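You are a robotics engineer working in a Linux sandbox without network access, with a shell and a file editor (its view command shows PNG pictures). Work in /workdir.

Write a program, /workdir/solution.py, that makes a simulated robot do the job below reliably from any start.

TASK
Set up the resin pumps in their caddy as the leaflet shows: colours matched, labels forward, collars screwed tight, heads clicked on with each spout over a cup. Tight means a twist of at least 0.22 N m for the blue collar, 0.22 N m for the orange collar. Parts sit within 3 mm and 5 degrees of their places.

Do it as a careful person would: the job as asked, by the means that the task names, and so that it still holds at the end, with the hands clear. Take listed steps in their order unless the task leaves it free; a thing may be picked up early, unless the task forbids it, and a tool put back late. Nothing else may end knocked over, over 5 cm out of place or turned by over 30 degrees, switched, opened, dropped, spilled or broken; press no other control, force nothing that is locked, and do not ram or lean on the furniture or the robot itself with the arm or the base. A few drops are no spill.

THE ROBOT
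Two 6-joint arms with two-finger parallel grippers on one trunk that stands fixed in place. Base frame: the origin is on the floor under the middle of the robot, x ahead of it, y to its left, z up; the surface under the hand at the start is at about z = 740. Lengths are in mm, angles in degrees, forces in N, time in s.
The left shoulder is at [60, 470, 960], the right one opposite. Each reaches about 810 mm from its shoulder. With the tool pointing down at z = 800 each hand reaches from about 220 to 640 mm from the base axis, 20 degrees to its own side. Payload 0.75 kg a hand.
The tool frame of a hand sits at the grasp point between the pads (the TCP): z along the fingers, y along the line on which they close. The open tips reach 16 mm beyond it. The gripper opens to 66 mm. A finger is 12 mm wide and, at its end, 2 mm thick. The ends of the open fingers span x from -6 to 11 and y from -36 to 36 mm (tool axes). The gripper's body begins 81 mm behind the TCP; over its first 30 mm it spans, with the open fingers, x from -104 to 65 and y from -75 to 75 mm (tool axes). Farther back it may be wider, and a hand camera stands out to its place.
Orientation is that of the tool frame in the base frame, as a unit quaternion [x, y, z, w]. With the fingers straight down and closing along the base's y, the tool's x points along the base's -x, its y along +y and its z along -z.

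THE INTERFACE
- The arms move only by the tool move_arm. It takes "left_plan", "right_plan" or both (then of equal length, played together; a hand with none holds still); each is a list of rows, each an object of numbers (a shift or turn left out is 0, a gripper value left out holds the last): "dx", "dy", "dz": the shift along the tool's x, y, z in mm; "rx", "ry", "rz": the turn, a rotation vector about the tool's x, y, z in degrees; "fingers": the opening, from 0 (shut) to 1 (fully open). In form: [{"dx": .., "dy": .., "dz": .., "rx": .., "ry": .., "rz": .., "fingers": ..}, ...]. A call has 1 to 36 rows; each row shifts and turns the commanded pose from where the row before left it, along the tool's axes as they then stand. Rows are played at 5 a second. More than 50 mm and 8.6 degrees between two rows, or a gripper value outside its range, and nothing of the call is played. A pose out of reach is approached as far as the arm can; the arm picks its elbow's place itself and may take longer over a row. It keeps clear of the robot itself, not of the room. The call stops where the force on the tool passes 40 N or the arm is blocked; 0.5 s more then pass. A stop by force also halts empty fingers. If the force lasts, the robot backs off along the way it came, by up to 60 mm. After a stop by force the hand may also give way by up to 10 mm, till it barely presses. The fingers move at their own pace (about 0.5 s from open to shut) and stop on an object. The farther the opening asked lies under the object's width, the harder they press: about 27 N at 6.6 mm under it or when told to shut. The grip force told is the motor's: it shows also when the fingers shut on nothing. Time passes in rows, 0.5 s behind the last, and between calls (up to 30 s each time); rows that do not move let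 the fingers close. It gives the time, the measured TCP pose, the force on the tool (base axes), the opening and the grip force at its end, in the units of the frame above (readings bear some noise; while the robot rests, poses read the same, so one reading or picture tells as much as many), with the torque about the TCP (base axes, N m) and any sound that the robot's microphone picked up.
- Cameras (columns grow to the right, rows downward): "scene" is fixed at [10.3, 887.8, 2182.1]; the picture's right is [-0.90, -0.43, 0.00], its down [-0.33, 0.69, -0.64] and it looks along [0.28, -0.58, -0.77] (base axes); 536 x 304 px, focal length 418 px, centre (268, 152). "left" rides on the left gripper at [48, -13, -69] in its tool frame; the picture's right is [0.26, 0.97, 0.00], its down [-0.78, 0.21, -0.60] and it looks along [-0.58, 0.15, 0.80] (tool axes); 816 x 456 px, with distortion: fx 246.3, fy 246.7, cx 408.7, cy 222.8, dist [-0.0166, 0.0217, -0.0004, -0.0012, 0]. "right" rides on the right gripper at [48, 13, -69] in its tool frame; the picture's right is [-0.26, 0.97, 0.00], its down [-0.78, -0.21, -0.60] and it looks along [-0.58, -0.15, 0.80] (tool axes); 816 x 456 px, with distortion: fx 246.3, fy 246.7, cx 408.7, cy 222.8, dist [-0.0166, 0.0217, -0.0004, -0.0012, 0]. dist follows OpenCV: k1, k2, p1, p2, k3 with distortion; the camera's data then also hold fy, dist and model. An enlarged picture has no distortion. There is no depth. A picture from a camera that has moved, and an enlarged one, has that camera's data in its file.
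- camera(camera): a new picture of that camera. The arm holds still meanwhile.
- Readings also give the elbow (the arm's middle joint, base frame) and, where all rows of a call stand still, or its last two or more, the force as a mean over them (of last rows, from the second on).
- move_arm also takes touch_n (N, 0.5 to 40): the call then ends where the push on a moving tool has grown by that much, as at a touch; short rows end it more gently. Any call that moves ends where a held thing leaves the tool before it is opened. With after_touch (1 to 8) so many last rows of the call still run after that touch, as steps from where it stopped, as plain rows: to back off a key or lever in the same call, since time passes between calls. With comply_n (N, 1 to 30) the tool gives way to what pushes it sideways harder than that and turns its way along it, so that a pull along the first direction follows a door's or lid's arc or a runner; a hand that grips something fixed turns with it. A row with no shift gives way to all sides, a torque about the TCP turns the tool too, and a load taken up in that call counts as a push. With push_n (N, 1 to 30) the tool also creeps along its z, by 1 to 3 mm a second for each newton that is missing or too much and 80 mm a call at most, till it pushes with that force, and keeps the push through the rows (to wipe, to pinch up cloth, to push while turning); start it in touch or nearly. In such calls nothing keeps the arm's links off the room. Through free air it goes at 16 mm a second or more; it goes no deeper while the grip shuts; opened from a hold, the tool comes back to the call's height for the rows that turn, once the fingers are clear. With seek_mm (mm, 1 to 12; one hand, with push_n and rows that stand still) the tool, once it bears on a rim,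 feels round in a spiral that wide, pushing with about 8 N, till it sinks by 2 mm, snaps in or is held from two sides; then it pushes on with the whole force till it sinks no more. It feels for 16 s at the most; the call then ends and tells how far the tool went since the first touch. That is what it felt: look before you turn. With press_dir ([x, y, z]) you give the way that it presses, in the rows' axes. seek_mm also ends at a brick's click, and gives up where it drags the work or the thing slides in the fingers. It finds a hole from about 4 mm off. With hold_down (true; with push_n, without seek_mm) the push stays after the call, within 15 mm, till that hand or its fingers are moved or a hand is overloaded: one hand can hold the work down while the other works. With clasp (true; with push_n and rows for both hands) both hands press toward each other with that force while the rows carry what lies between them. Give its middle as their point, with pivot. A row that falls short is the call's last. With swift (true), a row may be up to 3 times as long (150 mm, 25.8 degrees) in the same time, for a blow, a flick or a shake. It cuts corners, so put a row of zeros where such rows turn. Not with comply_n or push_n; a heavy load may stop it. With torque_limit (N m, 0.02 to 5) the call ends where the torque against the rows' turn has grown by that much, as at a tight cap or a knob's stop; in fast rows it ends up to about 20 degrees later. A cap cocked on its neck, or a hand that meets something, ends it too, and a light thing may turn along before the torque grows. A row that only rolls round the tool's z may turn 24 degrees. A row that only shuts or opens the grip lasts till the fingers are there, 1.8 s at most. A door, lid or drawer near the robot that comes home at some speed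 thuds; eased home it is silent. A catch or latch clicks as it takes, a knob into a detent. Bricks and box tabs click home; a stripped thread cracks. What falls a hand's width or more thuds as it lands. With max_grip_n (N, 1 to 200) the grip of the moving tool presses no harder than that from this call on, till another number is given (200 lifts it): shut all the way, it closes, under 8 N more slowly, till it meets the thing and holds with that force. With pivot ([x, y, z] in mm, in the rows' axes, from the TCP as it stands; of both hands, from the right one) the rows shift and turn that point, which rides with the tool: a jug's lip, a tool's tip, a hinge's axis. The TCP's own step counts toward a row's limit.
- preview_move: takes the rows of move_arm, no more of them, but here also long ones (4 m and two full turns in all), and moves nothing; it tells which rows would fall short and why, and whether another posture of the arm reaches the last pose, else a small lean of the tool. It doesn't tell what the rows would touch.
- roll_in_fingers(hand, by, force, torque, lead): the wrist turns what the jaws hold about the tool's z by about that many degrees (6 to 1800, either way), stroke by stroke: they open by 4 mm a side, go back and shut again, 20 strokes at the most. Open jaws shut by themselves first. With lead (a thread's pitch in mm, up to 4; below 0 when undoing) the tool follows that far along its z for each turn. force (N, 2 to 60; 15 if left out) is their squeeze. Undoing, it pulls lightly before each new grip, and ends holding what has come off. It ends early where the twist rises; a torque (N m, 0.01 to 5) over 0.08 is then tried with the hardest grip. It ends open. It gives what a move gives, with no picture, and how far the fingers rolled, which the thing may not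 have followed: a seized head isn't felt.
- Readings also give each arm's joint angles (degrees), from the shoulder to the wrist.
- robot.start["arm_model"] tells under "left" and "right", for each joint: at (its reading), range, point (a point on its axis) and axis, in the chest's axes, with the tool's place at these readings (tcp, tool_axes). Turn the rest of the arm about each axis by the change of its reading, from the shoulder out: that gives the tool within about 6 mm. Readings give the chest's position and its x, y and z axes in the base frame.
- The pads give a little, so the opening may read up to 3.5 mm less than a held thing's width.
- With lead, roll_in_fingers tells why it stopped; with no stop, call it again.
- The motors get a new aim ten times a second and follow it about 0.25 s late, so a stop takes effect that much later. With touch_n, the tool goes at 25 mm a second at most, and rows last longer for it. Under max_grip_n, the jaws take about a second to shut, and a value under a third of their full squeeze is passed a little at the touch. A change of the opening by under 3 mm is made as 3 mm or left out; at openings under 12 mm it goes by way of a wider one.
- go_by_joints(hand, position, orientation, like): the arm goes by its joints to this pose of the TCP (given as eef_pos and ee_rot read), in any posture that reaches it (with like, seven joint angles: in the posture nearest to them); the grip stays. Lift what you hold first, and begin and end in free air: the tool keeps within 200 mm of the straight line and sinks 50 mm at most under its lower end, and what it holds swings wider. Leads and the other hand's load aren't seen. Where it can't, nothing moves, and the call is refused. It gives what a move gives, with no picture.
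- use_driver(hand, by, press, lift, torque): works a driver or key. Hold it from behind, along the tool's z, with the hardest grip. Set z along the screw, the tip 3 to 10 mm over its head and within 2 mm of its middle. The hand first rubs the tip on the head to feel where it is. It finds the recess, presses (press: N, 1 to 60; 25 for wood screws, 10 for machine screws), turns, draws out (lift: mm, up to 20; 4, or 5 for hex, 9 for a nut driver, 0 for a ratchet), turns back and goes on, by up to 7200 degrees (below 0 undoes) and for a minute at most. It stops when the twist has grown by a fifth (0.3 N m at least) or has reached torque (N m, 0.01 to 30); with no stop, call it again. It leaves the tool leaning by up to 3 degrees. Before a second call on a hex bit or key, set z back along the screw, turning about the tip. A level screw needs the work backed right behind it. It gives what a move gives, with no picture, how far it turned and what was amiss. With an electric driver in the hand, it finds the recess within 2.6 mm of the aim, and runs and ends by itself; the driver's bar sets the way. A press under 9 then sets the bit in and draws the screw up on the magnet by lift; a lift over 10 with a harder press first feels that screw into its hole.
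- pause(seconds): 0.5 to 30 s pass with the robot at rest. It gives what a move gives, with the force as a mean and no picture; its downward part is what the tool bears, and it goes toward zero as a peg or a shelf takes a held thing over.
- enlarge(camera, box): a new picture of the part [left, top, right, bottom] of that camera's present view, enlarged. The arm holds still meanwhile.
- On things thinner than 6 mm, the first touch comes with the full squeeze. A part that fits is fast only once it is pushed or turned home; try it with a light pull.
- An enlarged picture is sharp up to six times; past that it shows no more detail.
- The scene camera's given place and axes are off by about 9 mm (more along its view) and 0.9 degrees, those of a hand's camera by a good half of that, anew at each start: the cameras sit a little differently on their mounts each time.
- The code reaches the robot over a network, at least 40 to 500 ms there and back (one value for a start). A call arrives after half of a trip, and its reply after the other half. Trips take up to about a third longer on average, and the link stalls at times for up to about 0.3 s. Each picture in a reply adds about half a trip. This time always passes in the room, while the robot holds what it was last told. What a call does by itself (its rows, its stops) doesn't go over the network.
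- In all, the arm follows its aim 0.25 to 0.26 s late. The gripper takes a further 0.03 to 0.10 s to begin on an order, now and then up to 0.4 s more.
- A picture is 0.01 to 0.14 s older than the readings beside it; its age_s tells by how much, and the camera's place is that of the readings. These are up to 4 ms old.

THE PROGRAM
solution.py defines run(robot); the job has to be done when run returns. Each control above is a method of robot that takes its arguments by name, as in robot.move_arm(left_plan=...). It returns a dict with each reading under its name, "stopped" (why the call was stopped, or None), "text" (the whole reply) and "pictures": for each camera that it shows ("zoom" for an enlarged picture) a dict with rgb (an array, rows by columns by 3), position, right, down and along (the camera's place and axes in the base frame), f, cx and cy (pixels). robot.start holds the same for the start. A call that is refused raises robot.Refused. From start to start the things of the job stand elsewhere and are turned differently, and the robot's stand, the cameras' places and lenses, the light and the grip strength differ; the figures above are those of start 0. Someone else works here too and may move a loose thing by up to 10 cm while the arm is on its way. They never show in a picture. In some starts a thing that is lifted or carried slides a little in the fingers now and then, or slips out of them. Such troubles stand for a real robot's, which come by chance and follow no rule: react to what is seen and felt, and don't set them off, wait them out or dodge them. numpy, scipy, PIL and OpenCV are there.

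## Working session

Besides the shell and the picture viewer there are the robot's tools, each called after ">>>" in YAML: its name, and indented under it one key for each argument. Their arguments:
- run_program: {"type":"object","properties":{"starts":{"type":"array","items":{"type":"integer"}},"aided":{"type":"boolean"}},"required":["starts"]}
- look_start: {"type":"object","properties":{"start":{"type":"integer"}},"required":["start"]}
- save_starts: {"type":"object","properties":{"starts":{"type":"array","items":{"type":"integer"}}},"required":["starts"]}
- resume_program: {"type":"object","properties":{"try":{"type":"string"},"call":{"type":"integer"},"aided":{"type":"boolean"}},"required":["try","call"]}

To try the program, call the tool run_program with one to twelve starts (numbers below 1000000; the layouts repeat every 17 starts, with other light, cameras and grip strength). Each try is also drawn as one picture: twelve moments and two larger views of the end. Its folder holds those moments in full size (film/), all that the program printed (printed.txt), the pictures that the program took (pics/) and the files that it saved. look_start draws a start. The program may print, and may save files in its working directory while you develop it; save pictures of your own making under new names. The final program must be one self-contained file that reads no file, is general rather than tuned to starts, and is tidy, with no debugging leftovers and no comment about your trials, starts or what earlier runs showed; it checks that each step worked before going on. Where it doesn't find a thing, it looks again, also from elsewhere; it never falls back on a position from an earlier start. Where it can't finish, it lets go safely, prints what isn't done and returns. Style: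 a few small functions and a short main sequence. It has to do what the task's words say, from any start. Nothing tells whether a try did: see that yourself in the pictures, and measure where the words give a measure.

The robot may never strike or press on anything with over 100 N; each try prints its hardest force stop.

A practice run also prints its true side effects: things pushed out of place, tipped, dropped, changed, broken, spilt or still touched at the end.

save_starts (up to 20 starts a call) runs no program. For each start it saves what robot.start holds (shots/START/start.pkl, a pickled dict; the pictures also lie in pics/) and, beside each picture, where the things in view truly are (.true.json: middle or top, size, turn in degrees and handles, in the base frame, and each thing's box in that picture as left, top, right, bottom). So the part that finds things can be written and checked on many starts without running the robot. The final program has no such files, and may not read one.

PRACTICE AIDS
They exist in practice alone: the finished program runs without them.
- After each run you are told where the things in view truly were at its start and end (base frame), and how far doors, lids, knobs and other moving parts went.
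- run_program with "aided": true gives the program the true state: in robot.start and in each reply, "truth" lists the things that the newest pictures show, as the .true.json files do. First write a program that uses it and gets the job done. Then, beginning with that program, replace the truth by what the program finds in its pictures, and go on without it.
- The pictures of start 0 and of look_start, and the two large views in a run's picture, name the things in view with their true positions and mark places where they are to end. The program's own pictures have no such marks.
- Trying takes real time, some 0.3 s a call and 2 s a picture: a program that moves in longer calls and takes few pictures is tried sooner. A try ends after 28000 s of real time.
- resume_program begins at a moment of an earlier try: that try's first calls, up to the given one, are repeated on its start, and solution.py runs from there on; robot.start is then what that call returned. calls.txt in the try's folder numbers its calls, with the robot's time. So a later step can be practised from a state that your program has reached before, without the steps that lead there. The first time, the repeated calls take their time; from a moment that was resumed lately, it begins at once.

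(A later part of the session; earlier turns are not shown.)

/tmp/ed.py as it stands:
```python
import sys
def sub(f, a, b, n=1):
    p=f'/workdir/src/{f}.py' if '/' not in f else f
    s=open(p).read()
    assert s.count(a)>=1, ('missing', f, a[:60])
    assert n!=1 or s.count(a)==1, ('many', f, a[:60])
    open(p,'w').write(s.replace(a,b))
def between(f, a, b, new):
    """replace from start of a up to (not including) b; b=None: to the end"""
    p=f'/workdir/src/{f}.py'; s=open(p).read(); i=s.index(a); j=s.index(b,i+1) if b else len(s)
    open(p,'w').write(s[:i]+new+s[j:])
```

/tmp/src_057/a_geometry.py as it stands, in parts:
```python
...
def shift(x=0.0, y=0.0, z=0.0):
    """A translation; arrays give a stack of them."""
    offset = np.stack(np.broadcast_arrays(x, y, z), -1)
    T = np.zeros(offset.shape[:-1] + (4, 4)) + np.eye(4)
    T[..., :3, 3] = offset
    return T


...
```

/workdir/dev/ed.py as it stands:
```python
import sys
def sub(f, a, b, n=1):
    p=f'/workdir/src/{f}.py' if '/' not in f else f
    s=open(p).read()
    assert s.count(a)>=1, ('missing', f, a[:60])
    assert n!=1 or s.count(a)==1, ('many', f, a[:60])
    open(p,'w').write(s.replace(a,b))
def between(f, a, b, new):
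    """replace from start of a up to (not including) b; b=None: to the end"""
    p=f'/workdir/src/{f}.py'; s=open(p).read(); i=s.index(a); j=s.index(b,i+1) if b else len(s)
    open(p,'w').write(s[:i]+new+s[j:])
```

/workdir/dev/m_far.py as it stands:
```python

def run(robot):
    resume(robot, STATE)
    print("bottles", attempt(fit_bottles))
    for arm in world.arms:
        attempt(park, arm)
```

```bash
cd /workdir && cat dev/hook.py; ls runs | tail -20; cat dev/brief dev/lg
```

```text
# ======================= development hooks (not part of the final program)
import pickle, time, traceback, sys
np.set_printoptions(precision=1, suppress=True, linewidth=200)
DEV = dict(log=open("log.txt", "w"), n=0, truth={}, t0=time.time(), time=0, calls=0)
def log(*a):
    print(f"[{DEV['calls']} t{DEV['time']:.0f}]", *a, file=DEV["log"], flush=True)
def snapshot():
    out = []
    for f in world.frames:
        d = {k: v for k, v in f.__dict__.items() if k in ("local", "known", "colour", "kind", "errors", "readings", "to_joints", "leftover", "opening", "grey", "labels", "name", "width", "lead", "play", "fast", "taken_from")}
        d["parent"] = world.frames.index(f.parent) if getattr(f, "parent", None) else None
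        d["held"] = world.frames.index(f.held) if getattr(f, "held", None) else None
        out.append(d)
    return dict(frames=out, P=world.covariance.astype(np.float64), truth=dict(DEV["truth"]))
class Spy:
    def __init__(s, robot):
        s.robot, s.start, s.Refused = robot, robot.start, robot.Refused
        s.keep(robot.start)
    def keep(s, r):
        ts = r.get("truth") or []
        for name in {t["name"] for t in ts}:
            new = [t for t in ts if t["name"] == name]
            if name == "dosing cup" and len(new) == 1:
                old = DEV["truth"].get(name, [])
                new += sorted(old, key=lambda t: -norm(np.subtract(t["centre"], new[0]["centre"])))[:len(old) > 1 or (len(old) == 1 and norm(np.subtract(old[0]["centre"], new[0]["centre"])) > 30)]
            DEV["truth"][name] = new
    def __getattr__(s, name):
        def call(**k):
            r = getattr(s.robot, name)(**k)
            if name == "preview_move":
                DEV["calls"] += 0; log("    preview", r["text"][:90]); return r
            DEV["calls"] += 1; DEV["time"] = r.get("time", DEV["time"]); s.keep(r); DEV["reply"] = r
            DEV.setdefault("all", []).append((name, k, {a: b for a, b in r.items() if a not in ("pictures", "truth")}))
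            if name != "enlarge":
                h = k.get("hand") or ("left" if "left_plan" in k else "right")
                extra = " | ".join(l for l in r["text"].split("\n") if not l.startswith(("time", "left_", "right_", "chest", "picture", "scene", "Picture")) and "joints allow" not in l and "stops so far" not in l)[:700]
                log("   ", name, h, len(k.get(h + "_plan", ())), {a: b for a, b in k.items() if "plan" not in a}, r[h + "_eef_pos"], "F", r[h + "_force"], "w", r[h + "_gripper_width"], f"Tz {world.arms[h == 'right'].pose()[:3, 2] @ r[h + '_ft_torque']:.2f} q6 {r[h + '_joint angles'][6]}" * (DEV.get("tz", 0)), extra)
            return r
        return call
_photograph = photograph
def photograph(arm, points):
    p = _photograph(arm, points); DEV["n"] += 1; p.n = DEV["n"]
    d = DEV["reply"]["pictures"]["zoom"]
    pickle.dump(dict(snapshot(), jpg=cv2.imencode(".jpg", np.ascontiguousarray(d["rgb"][..., ::-1]), [cv2.IMWRITE_JPEG_QUALITY, 96, cv2.IMWRITE_JPEG_SAMPLING_FACTOR, cv2.IMWRITE_JPEG_SAMPLING_FACTOR_444])[1], f=p.f, centre=p.centre, arm=arm.name, call=DEV["calls"]), open(f"p{p.n:03d}.pkl", "wb"))
    log("PIC", p.n, arm.name, "f", round(p.f))
    return p
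TRUE_NAME = {"caddy": "pump caddy", "rack": "pump board", "board": "bottle board", "leaflet": "leaflet", "cup": "dosing cup", "blue cup": "dosing cup", "orange cup": "dosing cup", "blue bottle": "square resin bottle", "orange bottle": "square hardener bottle", "blue head": "blue pump head", "orange head": "orange pump head"}
def truth_error(thing, T=None):
    T = thing.pose() if T is None else T
    names = ["square resin bottle", "square hardener bottle"] if str(thing) == "bottle" else [TRUE_NAME.get(str(thing), str(thing))]
    ts = [t for n in names for t in DEV["truth"].get(n, [])]
    if not ts: return ""
    m = carry(T, thing.centre)[0]; t = min(ts, key=lambda t: norm(m - t["centre"]))
    return f"err {m - t['centre']} tilt {angle_between(T[:3, 2], UP):.0f}/{t['tilt']} yaw {yaw_of(T):.0f}/{t['yaw']:.0f}"
_fine = fine_step
def fine_step(arm, point, move, *a, **k):
    if not k: log("      fine", np.array(move), f"z {carry(arm.pose(), point)[0, 2]:.1f}")
    return _fine(arm, point, move, *a, **k)
_fuse = World.fuse
def fuse(self, residual, noise):
    fit = getattr(residual, "__self__", None)
    if fit is None: return _fuse(self, residual, noise)
    s = fit.surprise(); _fuse(self, residual, noise)
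    if fit.thing.kind != "hand": log("  fused", fit.thing, f"q {fit.quality:.2f} seen {fit.seen:.2f} chi {s:.0f}", truth_error(fit.thing))
World.fuse = fuse
def traced(name):
    f = globals()[name]
    def g(*a, **k):
        show = lambda v: getattr(v, "name", None) or (str(v) if isinstance(v, (Thing, str, int, float)) else "")
        t = time.process_time()
        if name in MARK: pickle.dump(snapshot(), open(f"s{DEV['calls']:03d}.pkl", "wb"))
        if name != "settle": log(">>", name, *[show(v) for v in a])
        try: r = f(*a, **k)
        except Trouble as e:
            log("!!", name, e); raise
        if name == "plan_transfer" and r[1] is None: log("<< plan none")
        elif name == "plan_transfer": log("<< plan", round(r[0], 1), r[1].arm.name, describe(r[1].grips, r[2]), r[3] and describe(r[1].grips, r[3]), r[4].pose()[:3, 3], f"cpu {time.process_time() - t:.1f}")
        elif name in ("ease_down", "settle", "refit"): log("<<", name, r if r is None else round(r, 1))
        return r
    globals()[name] = g
_misplacement, _spin, _vague, _recover = misplacement, spin, size_up, recover
def misplacement(thing, place):
    r = _misplacement(thing, place); log("SITS", thing, np.array(r)); return r
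def spin(arm, angle, pace, sink=0.0, **k):
    a = arm.readings[5]; r = _spin(arm, angle, pace, sink, **k)
    if k: log("ROLL", round(arm.readings[5] - a), k["torque_limit"], r)
    return r
def size_up(arm, place, directions):
    r = _vague(arm, place, directions); log("SITS vague", arm.held, vagueness(arm.held, place.base)); return r
def recover():
    if not isinstance(sys.exc_info()[1], Trouble): log("\n" + traceback.format_exc())
    return _recover()
def describe(g, k):
    T = g.poses[k]; return f"w{g.widths[k[1]]} h{k[0] * 15} lean{angle_between(T[:3, 2], -UP) * (1 if T[2, 0] < 0 else -1):.0f} at{T[:3, 3]}"
MARK = ("bring_caddy", "install", "tighten", "click_on", "aim_spout")
for name in MARK + ("plan_transfer", "pick_up", "hand_over", "set_down", "locate", "let_go", "settle", "recover", "ease_down", "wiggle", "call_watcher", "refit", "drag_caddy", "scan", "draw_out"):
    if name in globals(): traced(name)
def resume(robot, path):
    """world as it was at a mark of an earlier try"""
    robot.start["pictures"] = dict(robot.start.get("pictures") or {})
    for n in ("left", "right"):
        if n not in robot.start["pictures"]: robot.start["pictures"][n] = dict(rgb=np.zeros((456, 816, 3), np.uint8), f=246.3, cx=408.7, cy=222.8)
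    furnish(robot); d = pickle.loads(path)
    for p in world.all("pump"): p.seats[world.one("rack")] = shift(*RACK_HOLE[p.colour])
    for f, v in zip(world.frames, d["frames"]):
        v = dict(v); p, h = v.pop("parent"), v.pop("held"); f.__dict__.update(v)
        if isinstance(f, Arm): f.held = world.frames[h] if h else None; f.true_pose = None; f.hand.shape(hand_pieces(f.side, f.opening))
        else: f.parent = world.frames[p] if p is not None else None
    world.covariance = d["P"].copy(); world.one("rack").shape(rack_pieces()); DEV["truth"].update(d["truth"])
    for b in world.all("bottle"): b.shape(bottle_pieces(*label_of(b)))
    for arm in world.arms:
        if arm.name + "_joint angles" in robot.start: arm.note(robot.start)
_run = run
def run(robot):
    try: _run(Spy(robot))
    except Exception:
        log(traceback.format_exc()); print(traceback.format_exc()[-900:])
    pickle.dump(snapshot(), open("end.pkl", "wb")); pickle.dump((DEV.get("all"), {a: b for a, b in robot.start.items() if a != "pictures"}), open("calls.pkl", "wb"))
    log("real", round(time.time() - DEV["t0"]), "cpu", round(time.process_time()))
053_start5110
053_start5113
053_start5115
053_start5116
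054_start5115
055_start1732
056_start1705
057_start6800
057_start6801
057_start6802
057_start6803
057_start6804
057_start6805
057_start6806
057_start6807
057_start6808
057_start6809
057_start6810
057_start6811
058_start6801
#!/usr/bin/env python3
"""one line per try: only what was out of the ordinary"""
import sys,glob,re
for d in sorted(glob.glob(f'/workdir/runs/{sys.argv[1]}*')):
    out=[];cur=None;plans=0;eases=0;drags=0
    try: L=open(d+'/log.txt').read().split('\n')
    except FileNotFoundError: continue
    for l in L:
        m=re.match(r'\[(\d+) t\d+\] (.*)',l)
        if not m: 
            if l.startswith('Traceback'): out.append('TRACEBACK')
            continue
        n,s=m.groups()
        if s.startswith('>> install'): plans=0
        if s.startswith('>> drag_caddy'): drags+=1
        if s.startswith('>> plan_transfer'): cur=s[17:]
        if s.startswith('<< plan'):
            plans+=1
            if plans>1 or 'none' in s: out.append(f'[{n}] replan {cur}')
        if s.startswith('>> set_down'): eases=0
        if s.startswith('>> click_on'): eases=-9
        if s.startswith('<< ease_down'):
            eases+=1
            if eases>1: out.append(f'[{n}] again {cur}')
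        if s.startswith('!!') and (not out or s.split(' ',2)[2] not in out[-1]): out.append(f'[{n}] {s}')
        if s.startswith('>> draw_out'): out.append(f'[{n}] {s}')
        if 'passed its limit' in s or 'blocked' in s: out.append(f'[{n}] STOP '+(re.search(r'at \d+ N',s) or [s[-60:]])[0])
        if 'heard' in s and 'heard: snap' not in s: out.append(f'[{n}] '+s[s.index('heard'):][:40])
        if 'left the' in s or 'slipped' in s and not s.startswith('!!'): out.append(f'[{n}] LEFT')
        if s.startswith('real'): out.append(f'calls {n} drags {drags-1}')
    print(d.split('/')[-1],'; '.join(out))
#!/bin/bash
# lg run from to : compact log
awk -v a=${2:-0} -v b=${3:-99999} '{n=substr($1,2)+0} n>=a && n<=b' /workdir/runs/$1/log.txt | grep -v 'settle\|>> ease\|>> refit' | sed -e 's/ t[0-9]*\]/]/; s/move_arm //; s/  */ /g; s/\[ /[/g; s/ {} / /; s/ err / /; s/fused //' | cut -c1-${W:-170}
```

```bash
cd /workdir && python3 - <<'P'
import sys; sys.path.insert(0,'dev')
from ed import sub
sub('i_hands','''    for move in (shift(z=-6), drag, shift(z=12)):''','''    for move in (shift(z=-6 - 14 * wide), drag, shift(z=12 + 14 * wide)):''')
P
dev/mkres 057_start6801 276 dev/m_far.py; dev/lg 058_start6801 | grep -n -A40 'draw_out' | head -90
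```

```text
2614 solution.py
20:[5] >> draw_out blue bottle
21-[6] left 36 [610.6, 60.6, 846.5] F [10.4, -6.8, -4.4] w 6.2 
22-[7] left 8 [607.8, 56.1, 844.2] F [9.3, -6.6, -3.6] w 6.2 
23-[8] PIC 3 left f 468
24-[8] blue bottle q 0.85 seen 0.90 chi 1 [-6. 2.9 -0.1] tilt 90/90 yaw -44/-44
25-[9] left 6 [614.9, 47.1, 825.0] F [-13.2, 8.9, 1.7] w 6.2 
26-[10] left 3 [618.9, 47.4, 828.2] F [-0.9, 1.7, 1.1] w 6.2 
27-[11] PIC 4 left f 414
28-[11] blue bottle q 0.90 seen 0.81 chi 0 [-6. 2.9 -0.1] tilt 90/90 yaw -44/-44
29-[12] left 5 [630.1, 40.5, 819.3] F [-15.1, 11.0, 2.6] w 6.2 
30-[12] fine [0.7 -0.9 -3. ] z 802.4
31-[13] left 3 [631.9, 38.7, 817.1] F [-10.0, 6.8, 2.9] w 6.2 
32-[13] fine [-0.6 0.5 -3. ] z 800.2
33-[14] left 3 [632.8, 37.9, 816.9] F [-1.4, 0.2, 2.5] w 6.2 
34-[14] fine [-0. 0. -3.] z 800.1
35-[15] left 3 [633.3, 37.6, 816.4] F [-2.8, 1.7, 4.1] w 6.2 
36-[15] fine [-0. 0. -3.] z 799.6
37-[16] left 3 [633.8, 37.2, 816.4] F [-13.9, 10.1, 7.2] w 6.2 
38-[16] fine [-0. 0. -3.] z 799.6
39-[17] left 3 [634.8, 36.6, 816.3] F [-5.5, 4.4, 6.7] w 6.2 
40-[17] fine [-0. 0. -3.] z 799.5
41-[18] left 3 [635.5, 36.3, 816.2] F [-12.9, 10.0, 9.0] w 6.2 
42-[18] fine [-0. 0. -3.] z 799.4
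43-[19] left 3 [636.5, 35.8, 816.3] F [-13.0, 10.0, 9.6] w 6.2 
44-[20] left 6 [636.7, 36.2, 816.5] F [-3.5, 3.0, 2.9] w 6.2 
45-[20] << ease_down 13.9
46-[21] left 3 [637.0, 36.1, 816.3] F [-11.9, 9.6, 5.1] w 6.2 
47-[22] left 16 [589.4, -9.3, 816.2] F [11.4, -9.7, -2.5] w 6.2 
48-[23] left 4 [584.7, -11.4, 821.5] F [12.9, -13.1, -5.8] w 6.2 
49-[23] >> let_go left 0
50-[24] left 2 [583.0, -9.6, 819.9] F [-2.6, 2.4, -3.1] w 0.0 
51-[25] left 6 [557.5, 3.6, 856.3] F [4.4, -5.3, -4.7] w 0.0 
52-[25] >> locate blue bottle 1
53-[26] left 28 [277.2, 479.1, 998.2] F [5.9, -0.2, 2.5] w 0.0 
54-[27] right 17 [566.9, -65.1, 857.3] F [-5.8, -5.7, 2.0] w 65.8 
55-[28] PIC 5 right f 451
56-[28] << refit 0
57-[29] PIC 6 right f 262
58-[29] blue bottle q 0.99 seen 0.62 chi 0 [-6.3 2.9 -1. ] tilt 90/90 yaw 135/-40
59-[30] PIC 7 right f 615
60-[30] blue bottle q 1.00 seen 0.63 chi 4 [-6.5 2.4 -0.6] tilt 90/90 yaw 145/-40
--
68:[30] >> draw_out blue bottle
69-[31] right 22 [588.5, -44.5, 797.8] F [-7.0, -2.8, 4.4] w 65.8 
70-[32] PIC 8 right f 615
71-[32] blue bottle q 0.91 seen 1.00 chi 2 [-6.3 2.1 -0.4] tilt 90/90 yaw -41/-40
72-[33] right 5 [597.2, -30.7, 785.3] F [-8.4, -5.0, 5.4] w 65.8 
73-[34] PIC 9 right f 568
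74-[34] blue bottle q 0.72 seen 1.00 chi 2 [-6. 2.2 -0.3] tilt 90/90 yaw -16/-40
75-[35] right 5 [609.3, -15.9, 771.1] F [-12.0, -7.3, 5.5] w 65.8 
76-[36] right 2 {'max_grip_n': 200} [609.8, -14.8, 771.0] F [-9.7, -5.9, 4.9] w 55.7 
77-[37] right 14 [588.9, -84.0, 766.9] F [7.9, 6.3, -9.1] w 55.7 
78-[37] >> let_go right 66.0
79-[38] right 2 [589.5, -85.2, 767.2] F [4.3, 2.9, -8.1] w 65.8 
80-[39] right 6 [567.2, -111.0, 797.2] F [7.3, 5.8, -6.5] w 65.8 
81-[39] >> locate blue bottle 1
82-[40] right 22 [577.5, -69.0, 870.4] F [-11.3, -9.9, 0.4] w 65.8 
83-[41] PIC 10 right f 547
84-[41] blue bottle q 0.93 seen 0.97 chi 0 [-6.5 2.2 0.4] tilt 90/90 yaw -49/-40
85-[41] SITS blue bottle [190.9 12.2 90.2 33.6]
86-[41] >> plan_transfer blue bottle 8
87-[41] << plan 12.0 right w56.0 h180 lean-130 at[0. 0. 55.] w27.4 h240 lean-40 at[-3.2 -5.6 126.7] [390.5 -105.4 756. ] cpu 2.2
88-[41] >> pick_up blue bottle 
89-[42] right 36 [599.0, -65.0, 863.4] F [12.5, 8.7, -3.7] w 65.8 
90-[43] right 8 [600.4, -69.4, 805.9] F [-10.0, -5.0, 3.2] w 65.8 
91-[44] PIC 11 right f 368
92-[44] blue bottle q 0.92 seen 1.00 chi 1 [-6.9 1.9 0.2] tilt 90/90 yaw -52/-40
93-[45] right 5 [608.2, -63.8, 789.6] F [-11.8, -7.3, 3.0] w 65.8 
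94-[46] PIC 12 right f 320
95-[46] blue bottle q 0.89 seen 1.00 chi 2 [-6.8 2. 0.1] tilt 90/90 yaw -45/-40
96-[47] right 5 [617.7, -50.5, 769.6] F [-14.4, -9.6, 3.9] w 65.8 
97-[48] right 2 {'max_grip_n': 200} [618.6, -49.9, 769.8] F [4.6, 2.3, 1.1] w 55.7 
98-[49] right 9 [614.6, -52.7, 805.8] F [16.1, 10.1, -10.4] w 55.7 
99-[50] PIC 13 right f 245
100-[50] blue bottle q 0.88 seen 1.00 chi 0 [-7.2 1.7 0. ] tilt 91/91 yaw -108/-40
101-[50] >> hand_over right 27.4
102-[51] right 18 [256.2, 23.5, 1008.8] F [7.0, 8.8, -6.0] w 55.7 
103-[52] PIC 14 right f 245
104-[52] blue bottle q 0.90 seen 1.00 chi 0 [-6.9 2.9 -1.2] tilt 57/57 yaw 134/35
105-[53] left 13 [256.7, 107.3, 1085.1] F [-4.6, 5.5, -2.1] w 47.3 
106-[54] left 4 [251.2, 102.6, 1093.3] F [6.6, -3.9, 1.7] w 47.3 
107-[55] PIC 15 left f 718
108-[55] blue bottle q 0.94 seen 0.89 chi 5 [-7.7 2.3 -0.5] tilt 57/57 yaw 134/35
```

>>> resume_program:
  try: "057_start6801"
  call: 276
  aided: true

```text
start 6801: the program ran to its end; ended at 808 s after 133 calls; force stops 0; side effects: none; picture: runs/059_start6801/film.png
truly, at the start (base frame, mm): pump caddy middle [535.0, -86.0, 760.0], turned -87.0 degrees; square resin bottle middle [691.0, 128.0, 768.0], turned -94.0 degrees; blue pump middle [540.0, -423.0, 830.0], turned -98.0 degrees; dosing cup middle [372.0, 95.0, 756.0], turned 79.0 degrees; square hardener bottle middle [417.0, 208.0, 812.0], turned 36.0 degrees; orange pump middle [551.0, -344.0, 830.0], turned -98.0 degrees; dosing cup middle [494.0, 193.0, 769.0], turned 168.0 degrees; blue collar middle [495.0, -413.0, 757.0], turned -9.0 degrees; blue pump head middle [327.0, -396.0, 753.0], turned -77.0 degrees; orange collar middle [400.0, -319.0, 757.0], turned 132.0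 degrees; orange pump head middle [398.0, -522.0, 752.0], turned -107.0 degrees; bottle board middle [516.0, 150.0, 744.0], turned -91.0 degrees; pump board middle [471.0, -373.0, 806.0], turned -98.0 degrees
truly, at the end (base frame, mm): pump caddy middle [342.0, -79.0, 760.0], turned 180.0 degrees; square resin bottle middle [397.0, -108.0, 820.0], turned -180.0 degrees; blue pump middle [540.0, -423.0, 830.0], turned -98.0 degrees; dosing cup middle [372.0, 95.0, 756.0], turned 79.0 degrees; square hardener bottle middle [287.0, -108.0, 820.0], turned -180.0 degrees; orange pump middle [551.0, -344.0, 830.0], turned -98.0 degrees; dosing cup middle [492.0, 194.0, 769.0], turned 168.0 degrees; blue collar middle [495.0, -413.0, 757.0], turned -9.0 degrees; blue pump head middle [327.0, -396.0, 753.0], turned -77.0 degrees; orange collar middle [400.0, -319.0, 757.0], turned 132.0 degrees; orange pump head middle [398.0, -522.0, 752.0], turned -107.0 degrees; pump board middle [471.0, -373.0, 806.0], turned -98.0 degrees
the blue bottle cannot be set down as it is held
bottles True
```

```bash
cd /workdir && dev/brief 059; dev/lg 059_start6801 18 135 | cut -c1-140 | head -150
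```

```text
059_start6801 [5] replan blue bottle  8; [5] replan blue bottle  0; [5] replan blue bottle  -4; [5] >> draw_out blue bottle; [33] replan blue bottle  8; [61] !! set_down the blue bottle cannot be set down as it is held; calls 133 drags -1
[18] left 3 [633.2, 40.4, 816.7] F [-4.1, 2.8, 3.8] w 6.2 
[18] fine [-0. -0. -3.] z 799.8
[19] left 3 [633.9, 39.6, 816.8] F [2.3, -0.8, 5.3] w 6.2 
[19] fine [-0. 0. -3.] z 799.9
[20] left 3 [634.2, 39.2, 816.7] F [-8.8, 7.3, 7.2] w 6.2 
[20] fine [-0. 0. -3.] z 799.8
[21] left 3 [634.6, 38.9, 816.4] F [-12.2, 10.9, 9.0] w 6.2 
[21] fine [-0. 0. -3.] z 799.5
[22] left 3 [635.6, 38.3, 816.4] F [-7.7, 5.1, 9.2] w 6.2 
[23] left 6 [635.8, 38.1, 816.7] F [4.6, -3.1, 2.0] w 6.2 
[23] << ease_down 14.0
[24] left 5 [639.1, 35.3, 816.3] F [-10.8, 8.4, 10.3] w 6.2 
[25] left 14 [595.6, -5.8, 816.0] F [11.9, -7.5, 2.5] w 6.7 
[26] left 7 [581.3, -12.8, 820.1] F [2.0, -3.2, -5.5] w 6.2 
[26] >> let_go left 0
[27] left 2 [580.6, -14.0, 822.7] F [-0.3, -0.4, -4.5] w 0.0 
[28] left 6 [555.1, 2.8, 854.2] F [8.1, -8.4, -4.0] w 0.0 
[28] >> locate blue bottle 1
[29] left 28 [277.3, 478.2, 1001.7] F [5.3, -1.1, 2.8] w 0.0 
[30] right 17 [567.8, -65.9, 859.1] F [-11.9, -7.8, 2.0] w 65.8 
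[31] PIC 5 right f 455
[31] << refit 0
[32] PIC 6 right f 263
[32] blue bottle q 0.96 seen 0.94 chi 4 [-7.3 1.6 -0.9] tilt 90/90 yaw -38/-38
[33] PIC 7 right f 492
[33] blue bottle q 0.93 seen 0.94 chi 1 [-7.2 1.5 -0.7] tilt 90/90 yaw -38/-38
[33] SITS blue bottle [190.3 11. 90.2 142.2]
[33] >> plan_transfer blue bottle 8
[33] << plan 12.4 right w56.0 h90 lean140 at[-0. -3.2 51.2] w27.4 h330 lean-40 at[5.6 -3.2 126.7] [390.5 -105.5 756.1] cpu 2.1
[33] >> pick_up blue bottle 
[34] right 22 [587.4, -47.4, 799.3] F [-7.7, -3.1, 5.1] w 65.8 
[35] PIC 8 right f 447
[35] blue bottle q 0.81 seen 1.00 chi 4 [-6.6 1.6 -0.1] tilt 90/90 yaw -38/-38
[36] right 5 [596.4, -31.9, 788.6] F [-10.3, -6.9, 4.4] w 65.8 
[37] PIC 9 right f 392
[37] blue bottle q 0.80 seen 1.00 chi 1 [-6.5 1.7 -0.1] tilt 90/90 yaw -38/-38
[38] right 5 [608.1, -16.8, 771.9] F [-11.1, -6.2, 5.0] w 65.8 
[38] fine [-0.1 0.5 1.3] z 769.4
[39] right 3 [608.9, -15.0, 773.6] F [-9.0, -5.4, 4.8] w 65.8 
[39] fine [-0.9 -1. -0.2] z 771.3
[40] right 3 [609.1, -14.3, 773.6] F [-1.1, -1.0, 2.9] w 65.8 
[40] fine [-1. -1.6 -0.3] z 771.4
[41] right 3 [608.6, -15.5, 772.0] F [-1.3, -1.9, 1.4] w 65.8 
[42] right 2 {'max_grip_n': 200} [608.5, -15.4, 771.8] F [-1.3, -0.8, 2.7] w 55.7 
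[43] right 9 [604.3, -16.9, 806.1] F [14.2, 8.6, -12.1] w 55.7 
[44] PIC 10 right f 269
[44] blue bottle q 0.86 seen 1.00 chi 0 [-6.2 2. 0.4] tilt 91/91 yaw -38/-38
[44] >> hand_over right 27.4
[45] right 20 [308.8, 11.4, 1052.1] F [11.9, 11.0, -8.9] w 55.7 
[46] PIC 11 right f 265
[46] blue bottle q 0.91 seen 0.92 chi 8 [-6.6 2.6 -0.7] tilt 29/29 yaw 56/56
[47] left 15 [333.3, 62.6, 1152.5] F [-8.7, 7.2, -6.1] w 47.6 
[48] left 4 [328.7, 61.8, 1156.9] F [10.4, -6.9, 4.1] w 47.6 
[49] PIC 12 left f 659
[49] blue bottle q 0.95 seen 0.91 chi 5 [-6.3 1.8 -0.2] tilt 29/29 yaw 56/56
[50] left 6 [319.7, 46.4, 1145.4] F [1.7, -1.1, 3.3] w 47.6 
[51] PIC 13 left f 605
[51] blue bottle q 0.97 seen 0.92 chi 4 [-6.7 2.1 0.2] tilt 29/29 yaw 56/56
[52] left 5 [311.3, 29.9, 1126.9] F [1.9, -2.1, 3.1] w 47.6 
[52] fine [-0.7 0.5 1.6] z 1124.0
[53] left 3 [310.1, 29.9, 1126.9] F [2.1, -1.6, 3.5] w 47.6 
[54] left 2 {'max_grip_n': 200} [309.6, 29.6, 1127.1] F [0.3, -0.2, 2.2] w 27.4 
[54] >> let_go right 66.0
[55] right 2 [307.7, 10.8, 1058.6] F [3.6, 3.2, -3.8] w 65.8 
[56] right 6 [341.3, -16.1, 1042.9] F [-9.9, -7.3, 1.5] w 65.8 
[57] PIC 14 left f 472
[57] blue bottle q 0.92 seen 0.74 chi 0 [-7. 1.2 -0.8] tilt 29/29 yaw 56/56
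[58] right 23 [277.7, -486.8, 1000.2] F [4.6, -0.1, 2.9] w 65.8 
[58] >> set_down left 
[59] left 36 [386.2, -91.8, 986.4] F [-3.9, 9.6, 0.7] w 26.3 
[60] left 7 [385.5, -113.0, 929.0] F [-5.9, 15.4, 0.0] w 26.3 
[61] PIC 15 left f 466
[61] blue bottle q 0.83 seen 0.68 chi 0 [-5.5 2.3 -1. ] tilt 37/37 yaw 170/170
[61] << refit 1
[61] !! set_down the blue bottle cannot be set down as it is held
[61] !! install the blue bottle cannot be set down as it is held
[61] >> recover
[62] left 7 [385.8, -111.8, 974.9] F [0.3, -3.0, -2.6] w 26.3 
[62] >> set_down left 
[63] left 17 [265.9, 209.9, 898.7] F [-4.9, 5.8, -0.1] w 26.3 
[64] PIC 16 left f 474
[64] blue bottle q 0.77 seen 0.79 chi 0 [-7.4 1.3 0.1] tilt 1/1 yaw -150/-150
[65] left 3 [262.9, 210.2, 898.8] F [-3.1, 6.4, -0.1] w 26.3 
[66] left 3 [262.9, 211.8, 898.3] F [-4.3, 4.1, -0.5] w 26.3 
[67] PIC 17 left f 468
[67] blue bottle q 0.77 seen 0.79 chi 0 [-7.5 1.7 0.3] tilt 0/0 yaw -150/-150
[68] left 5 [264.1, 211.1, 878.4] F [0.5, -0.6, 0.4] w 26.3 
[69] PIC 18 left f 470
[69] blue bottle q 0.77 seen 0.79 chi 0 [-7.9 0.8 0.2] tilt 0/0 yaw -150/-150
[69] fine [-1. 0.2 -3. ] z 750.2
[70] left 3 [263.9, 211.5, 875.1] F [-0.2, 0.8, -0.6] w 26.3 
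[70] fine [-0.3 -0.3 -3. ] z 747.1
[71] left 3 [264.4, 210.8, 872.1] F [0.2, 0.2, 0.1] w 26.3 
[71] fine [-0.7 0.2 -3. ] z 744.1
[72] left 3 [264.1, 210.6, 868.7] F [-0.2, -0.5, 0.3] w 26.3 
[72] fine [-0.1 0. -3. ] z 740.8
[73] left 3 [264.9, 210.2, 868.3] F [-2.7, 3.0, 5.3] w 26.3 
[73] fine [-0.8 0.8 0. ] z 740.3
[74] left 3 [264.8, 210.3, 868.3] F [-2.1, 2.8, 1.3] w 26.3 
[74] fine [-0.6 0.6 -3. ] z 740.4
[75] left 3 [265.0, 210.5, 868.1] F [-5.0, 6.6, 13.6] w 26.3 
[76] left 3 [265.0, 210.5, 868.2] F [-3.1, 3.0, 2.7] w 26.3 
[76] << ease_down 0.3
[76] >> let_go left 47.4
[77] left 2 [264.4, 210.5, 867.4] F [-1.9, 2.8, 1.2] w 47.3 
[78] left 6 [262.2, 208.3, 915.3] F [1.2, 0.6, -5.0] w 47.3 
[78] >> locate caddy 1
[79] left 23 [278.8, 476.3, 996.1] F [6.6, 0.6, 1.9] w 47.3 
[80] right 12 [386.4, -142.4, 905.8] F [-7.9, -4.9, -1.0] w 65.8 
[81] PIC 19 right f 516
[81] caddy q 0.92 seen 0.73 chi 1 [-6.7 1.2 0. ] tilt 0/0 yaw -180/180
[81] >> install blue bottle
[81] >> locate blue bottle 1
[82] right 12 [276.6, -486.0, 1002.2] F [5.2, 1.2, 2.1] w 65.8 
[83] left 9 [291.3, 259.0, 921.3] F [-5.8, 3.6, -0.8] w 66.1 
[84] PIC 20 left f 635
[84] blue bottle q 0.92 seen 1.00 chi 0 [-8.1 1.8 -0.3] tilt 0/0 yaw -150/-150
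[84] SITS blue bottle [350. -16.8 0.3 29.8]
[84] >> plan_transfer blue bottle 8
[84] << plan 2.7 left w27.4 h330 lean-40 at[5.6 -3.2 126.7] None [390.4 -105.6 756. ] cpu 0.0
[84] >> pick_up blue bottle 
[85] left 25 [224.1, 211.5, 895.9] F [-0.1, 6.7, 0.0] w 47.0 
[86] left 3 [221.8, 214.0, 894.2] F [1.6, -7.2, -2.8] w 47.0 
[87] PIC 21 left f 651
[87] blue bottle q 0.90 seen 0.98 chi 1 [-8.3 1.6 0. ] tilt 0/0 yaw -150/-150
[88] left 5 [233.4, 211.9, 881.3] F [0.2, -2.6, 2.3] w 47.0 
[89] PIC 22 left f 602
[89] blue bottle q 0.96 seen 0.91 chi 5 [-8.2 1.6 -0.2] tilt 0/0 yaw -150/-150
[90] left 5 [249.3, 212.3, 862.6] F [-0.8, -0.4, 3.6] w 47.0 
[91] left 2 {'max_grip_n': 200} [249.4, 212.2, 862.5] F [-2.3, -3.1, 4.1] w 27.4 
[92] left 8 [249.6, 212.2, 906.0] F [-0.8, -1.0, -9.6] w 27.4 
[93] PIC 23 left f 472
[93] blue bottle q 0.98 seen 0.74 chi 0 [-7.5 1.7 -0.1] tilt 0/1 yaw -150/-150
[93] >> set_down left 
[94] left 15 [383.5, -112.4, 927.9] F [-7.2, 16.7, -3.7] w 27.4 
[95] PIC 24 left f 474
[95] blue bottle q 0.94 seen 0.74 chi 0 [-7.1 2. -0.1] tilt 1/1 yaw -180/-180
[95] >> call_watcher left 
[96] right 21 [410.0, -208.7, 826.9] F [-6.7, -3.7, 3.2] w 65.8 
[97] PIC 25 left f 476
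[97] blue bottle q 0.95 seen 0.74 chi 0 [-6.6 1.5 -1. ] tilt 1/1 yaw -180/-180
[98] PIC 26 right f 544
[98] blue bottle q 0.76 seen 0.94 chi 2 [-6.8 1.7 -1. ] tilt 1/1 yaw -180/-180
[98] caddy q 0.98 seen 0.05 chi 1 [-6.9 1.7 0. ] tilt 0/0 yaw -180/180
[98] caddy q 0.79 seen 0.47 chi 2 [-6.9 1.6 0. ] tilt 0/0 yaw 180/180
[98] SITS vague blue bottle [-0.1 0.3 0. ]
[99] left 5 [383.7, -110.9, 931.5] F [8.1, -18.8, -5.7] w 27.4 
[100] left 3 [383.6, -111.3, 934.9] F [7.2, -19.1, -3.8] w 27.4 
[101] PIC 27 left f 474
[101] blue bottle q 0.95 seen 0.74 chi 0 [-6.5 2.3 0.4] tilt 0/0 yaw 180/180
```

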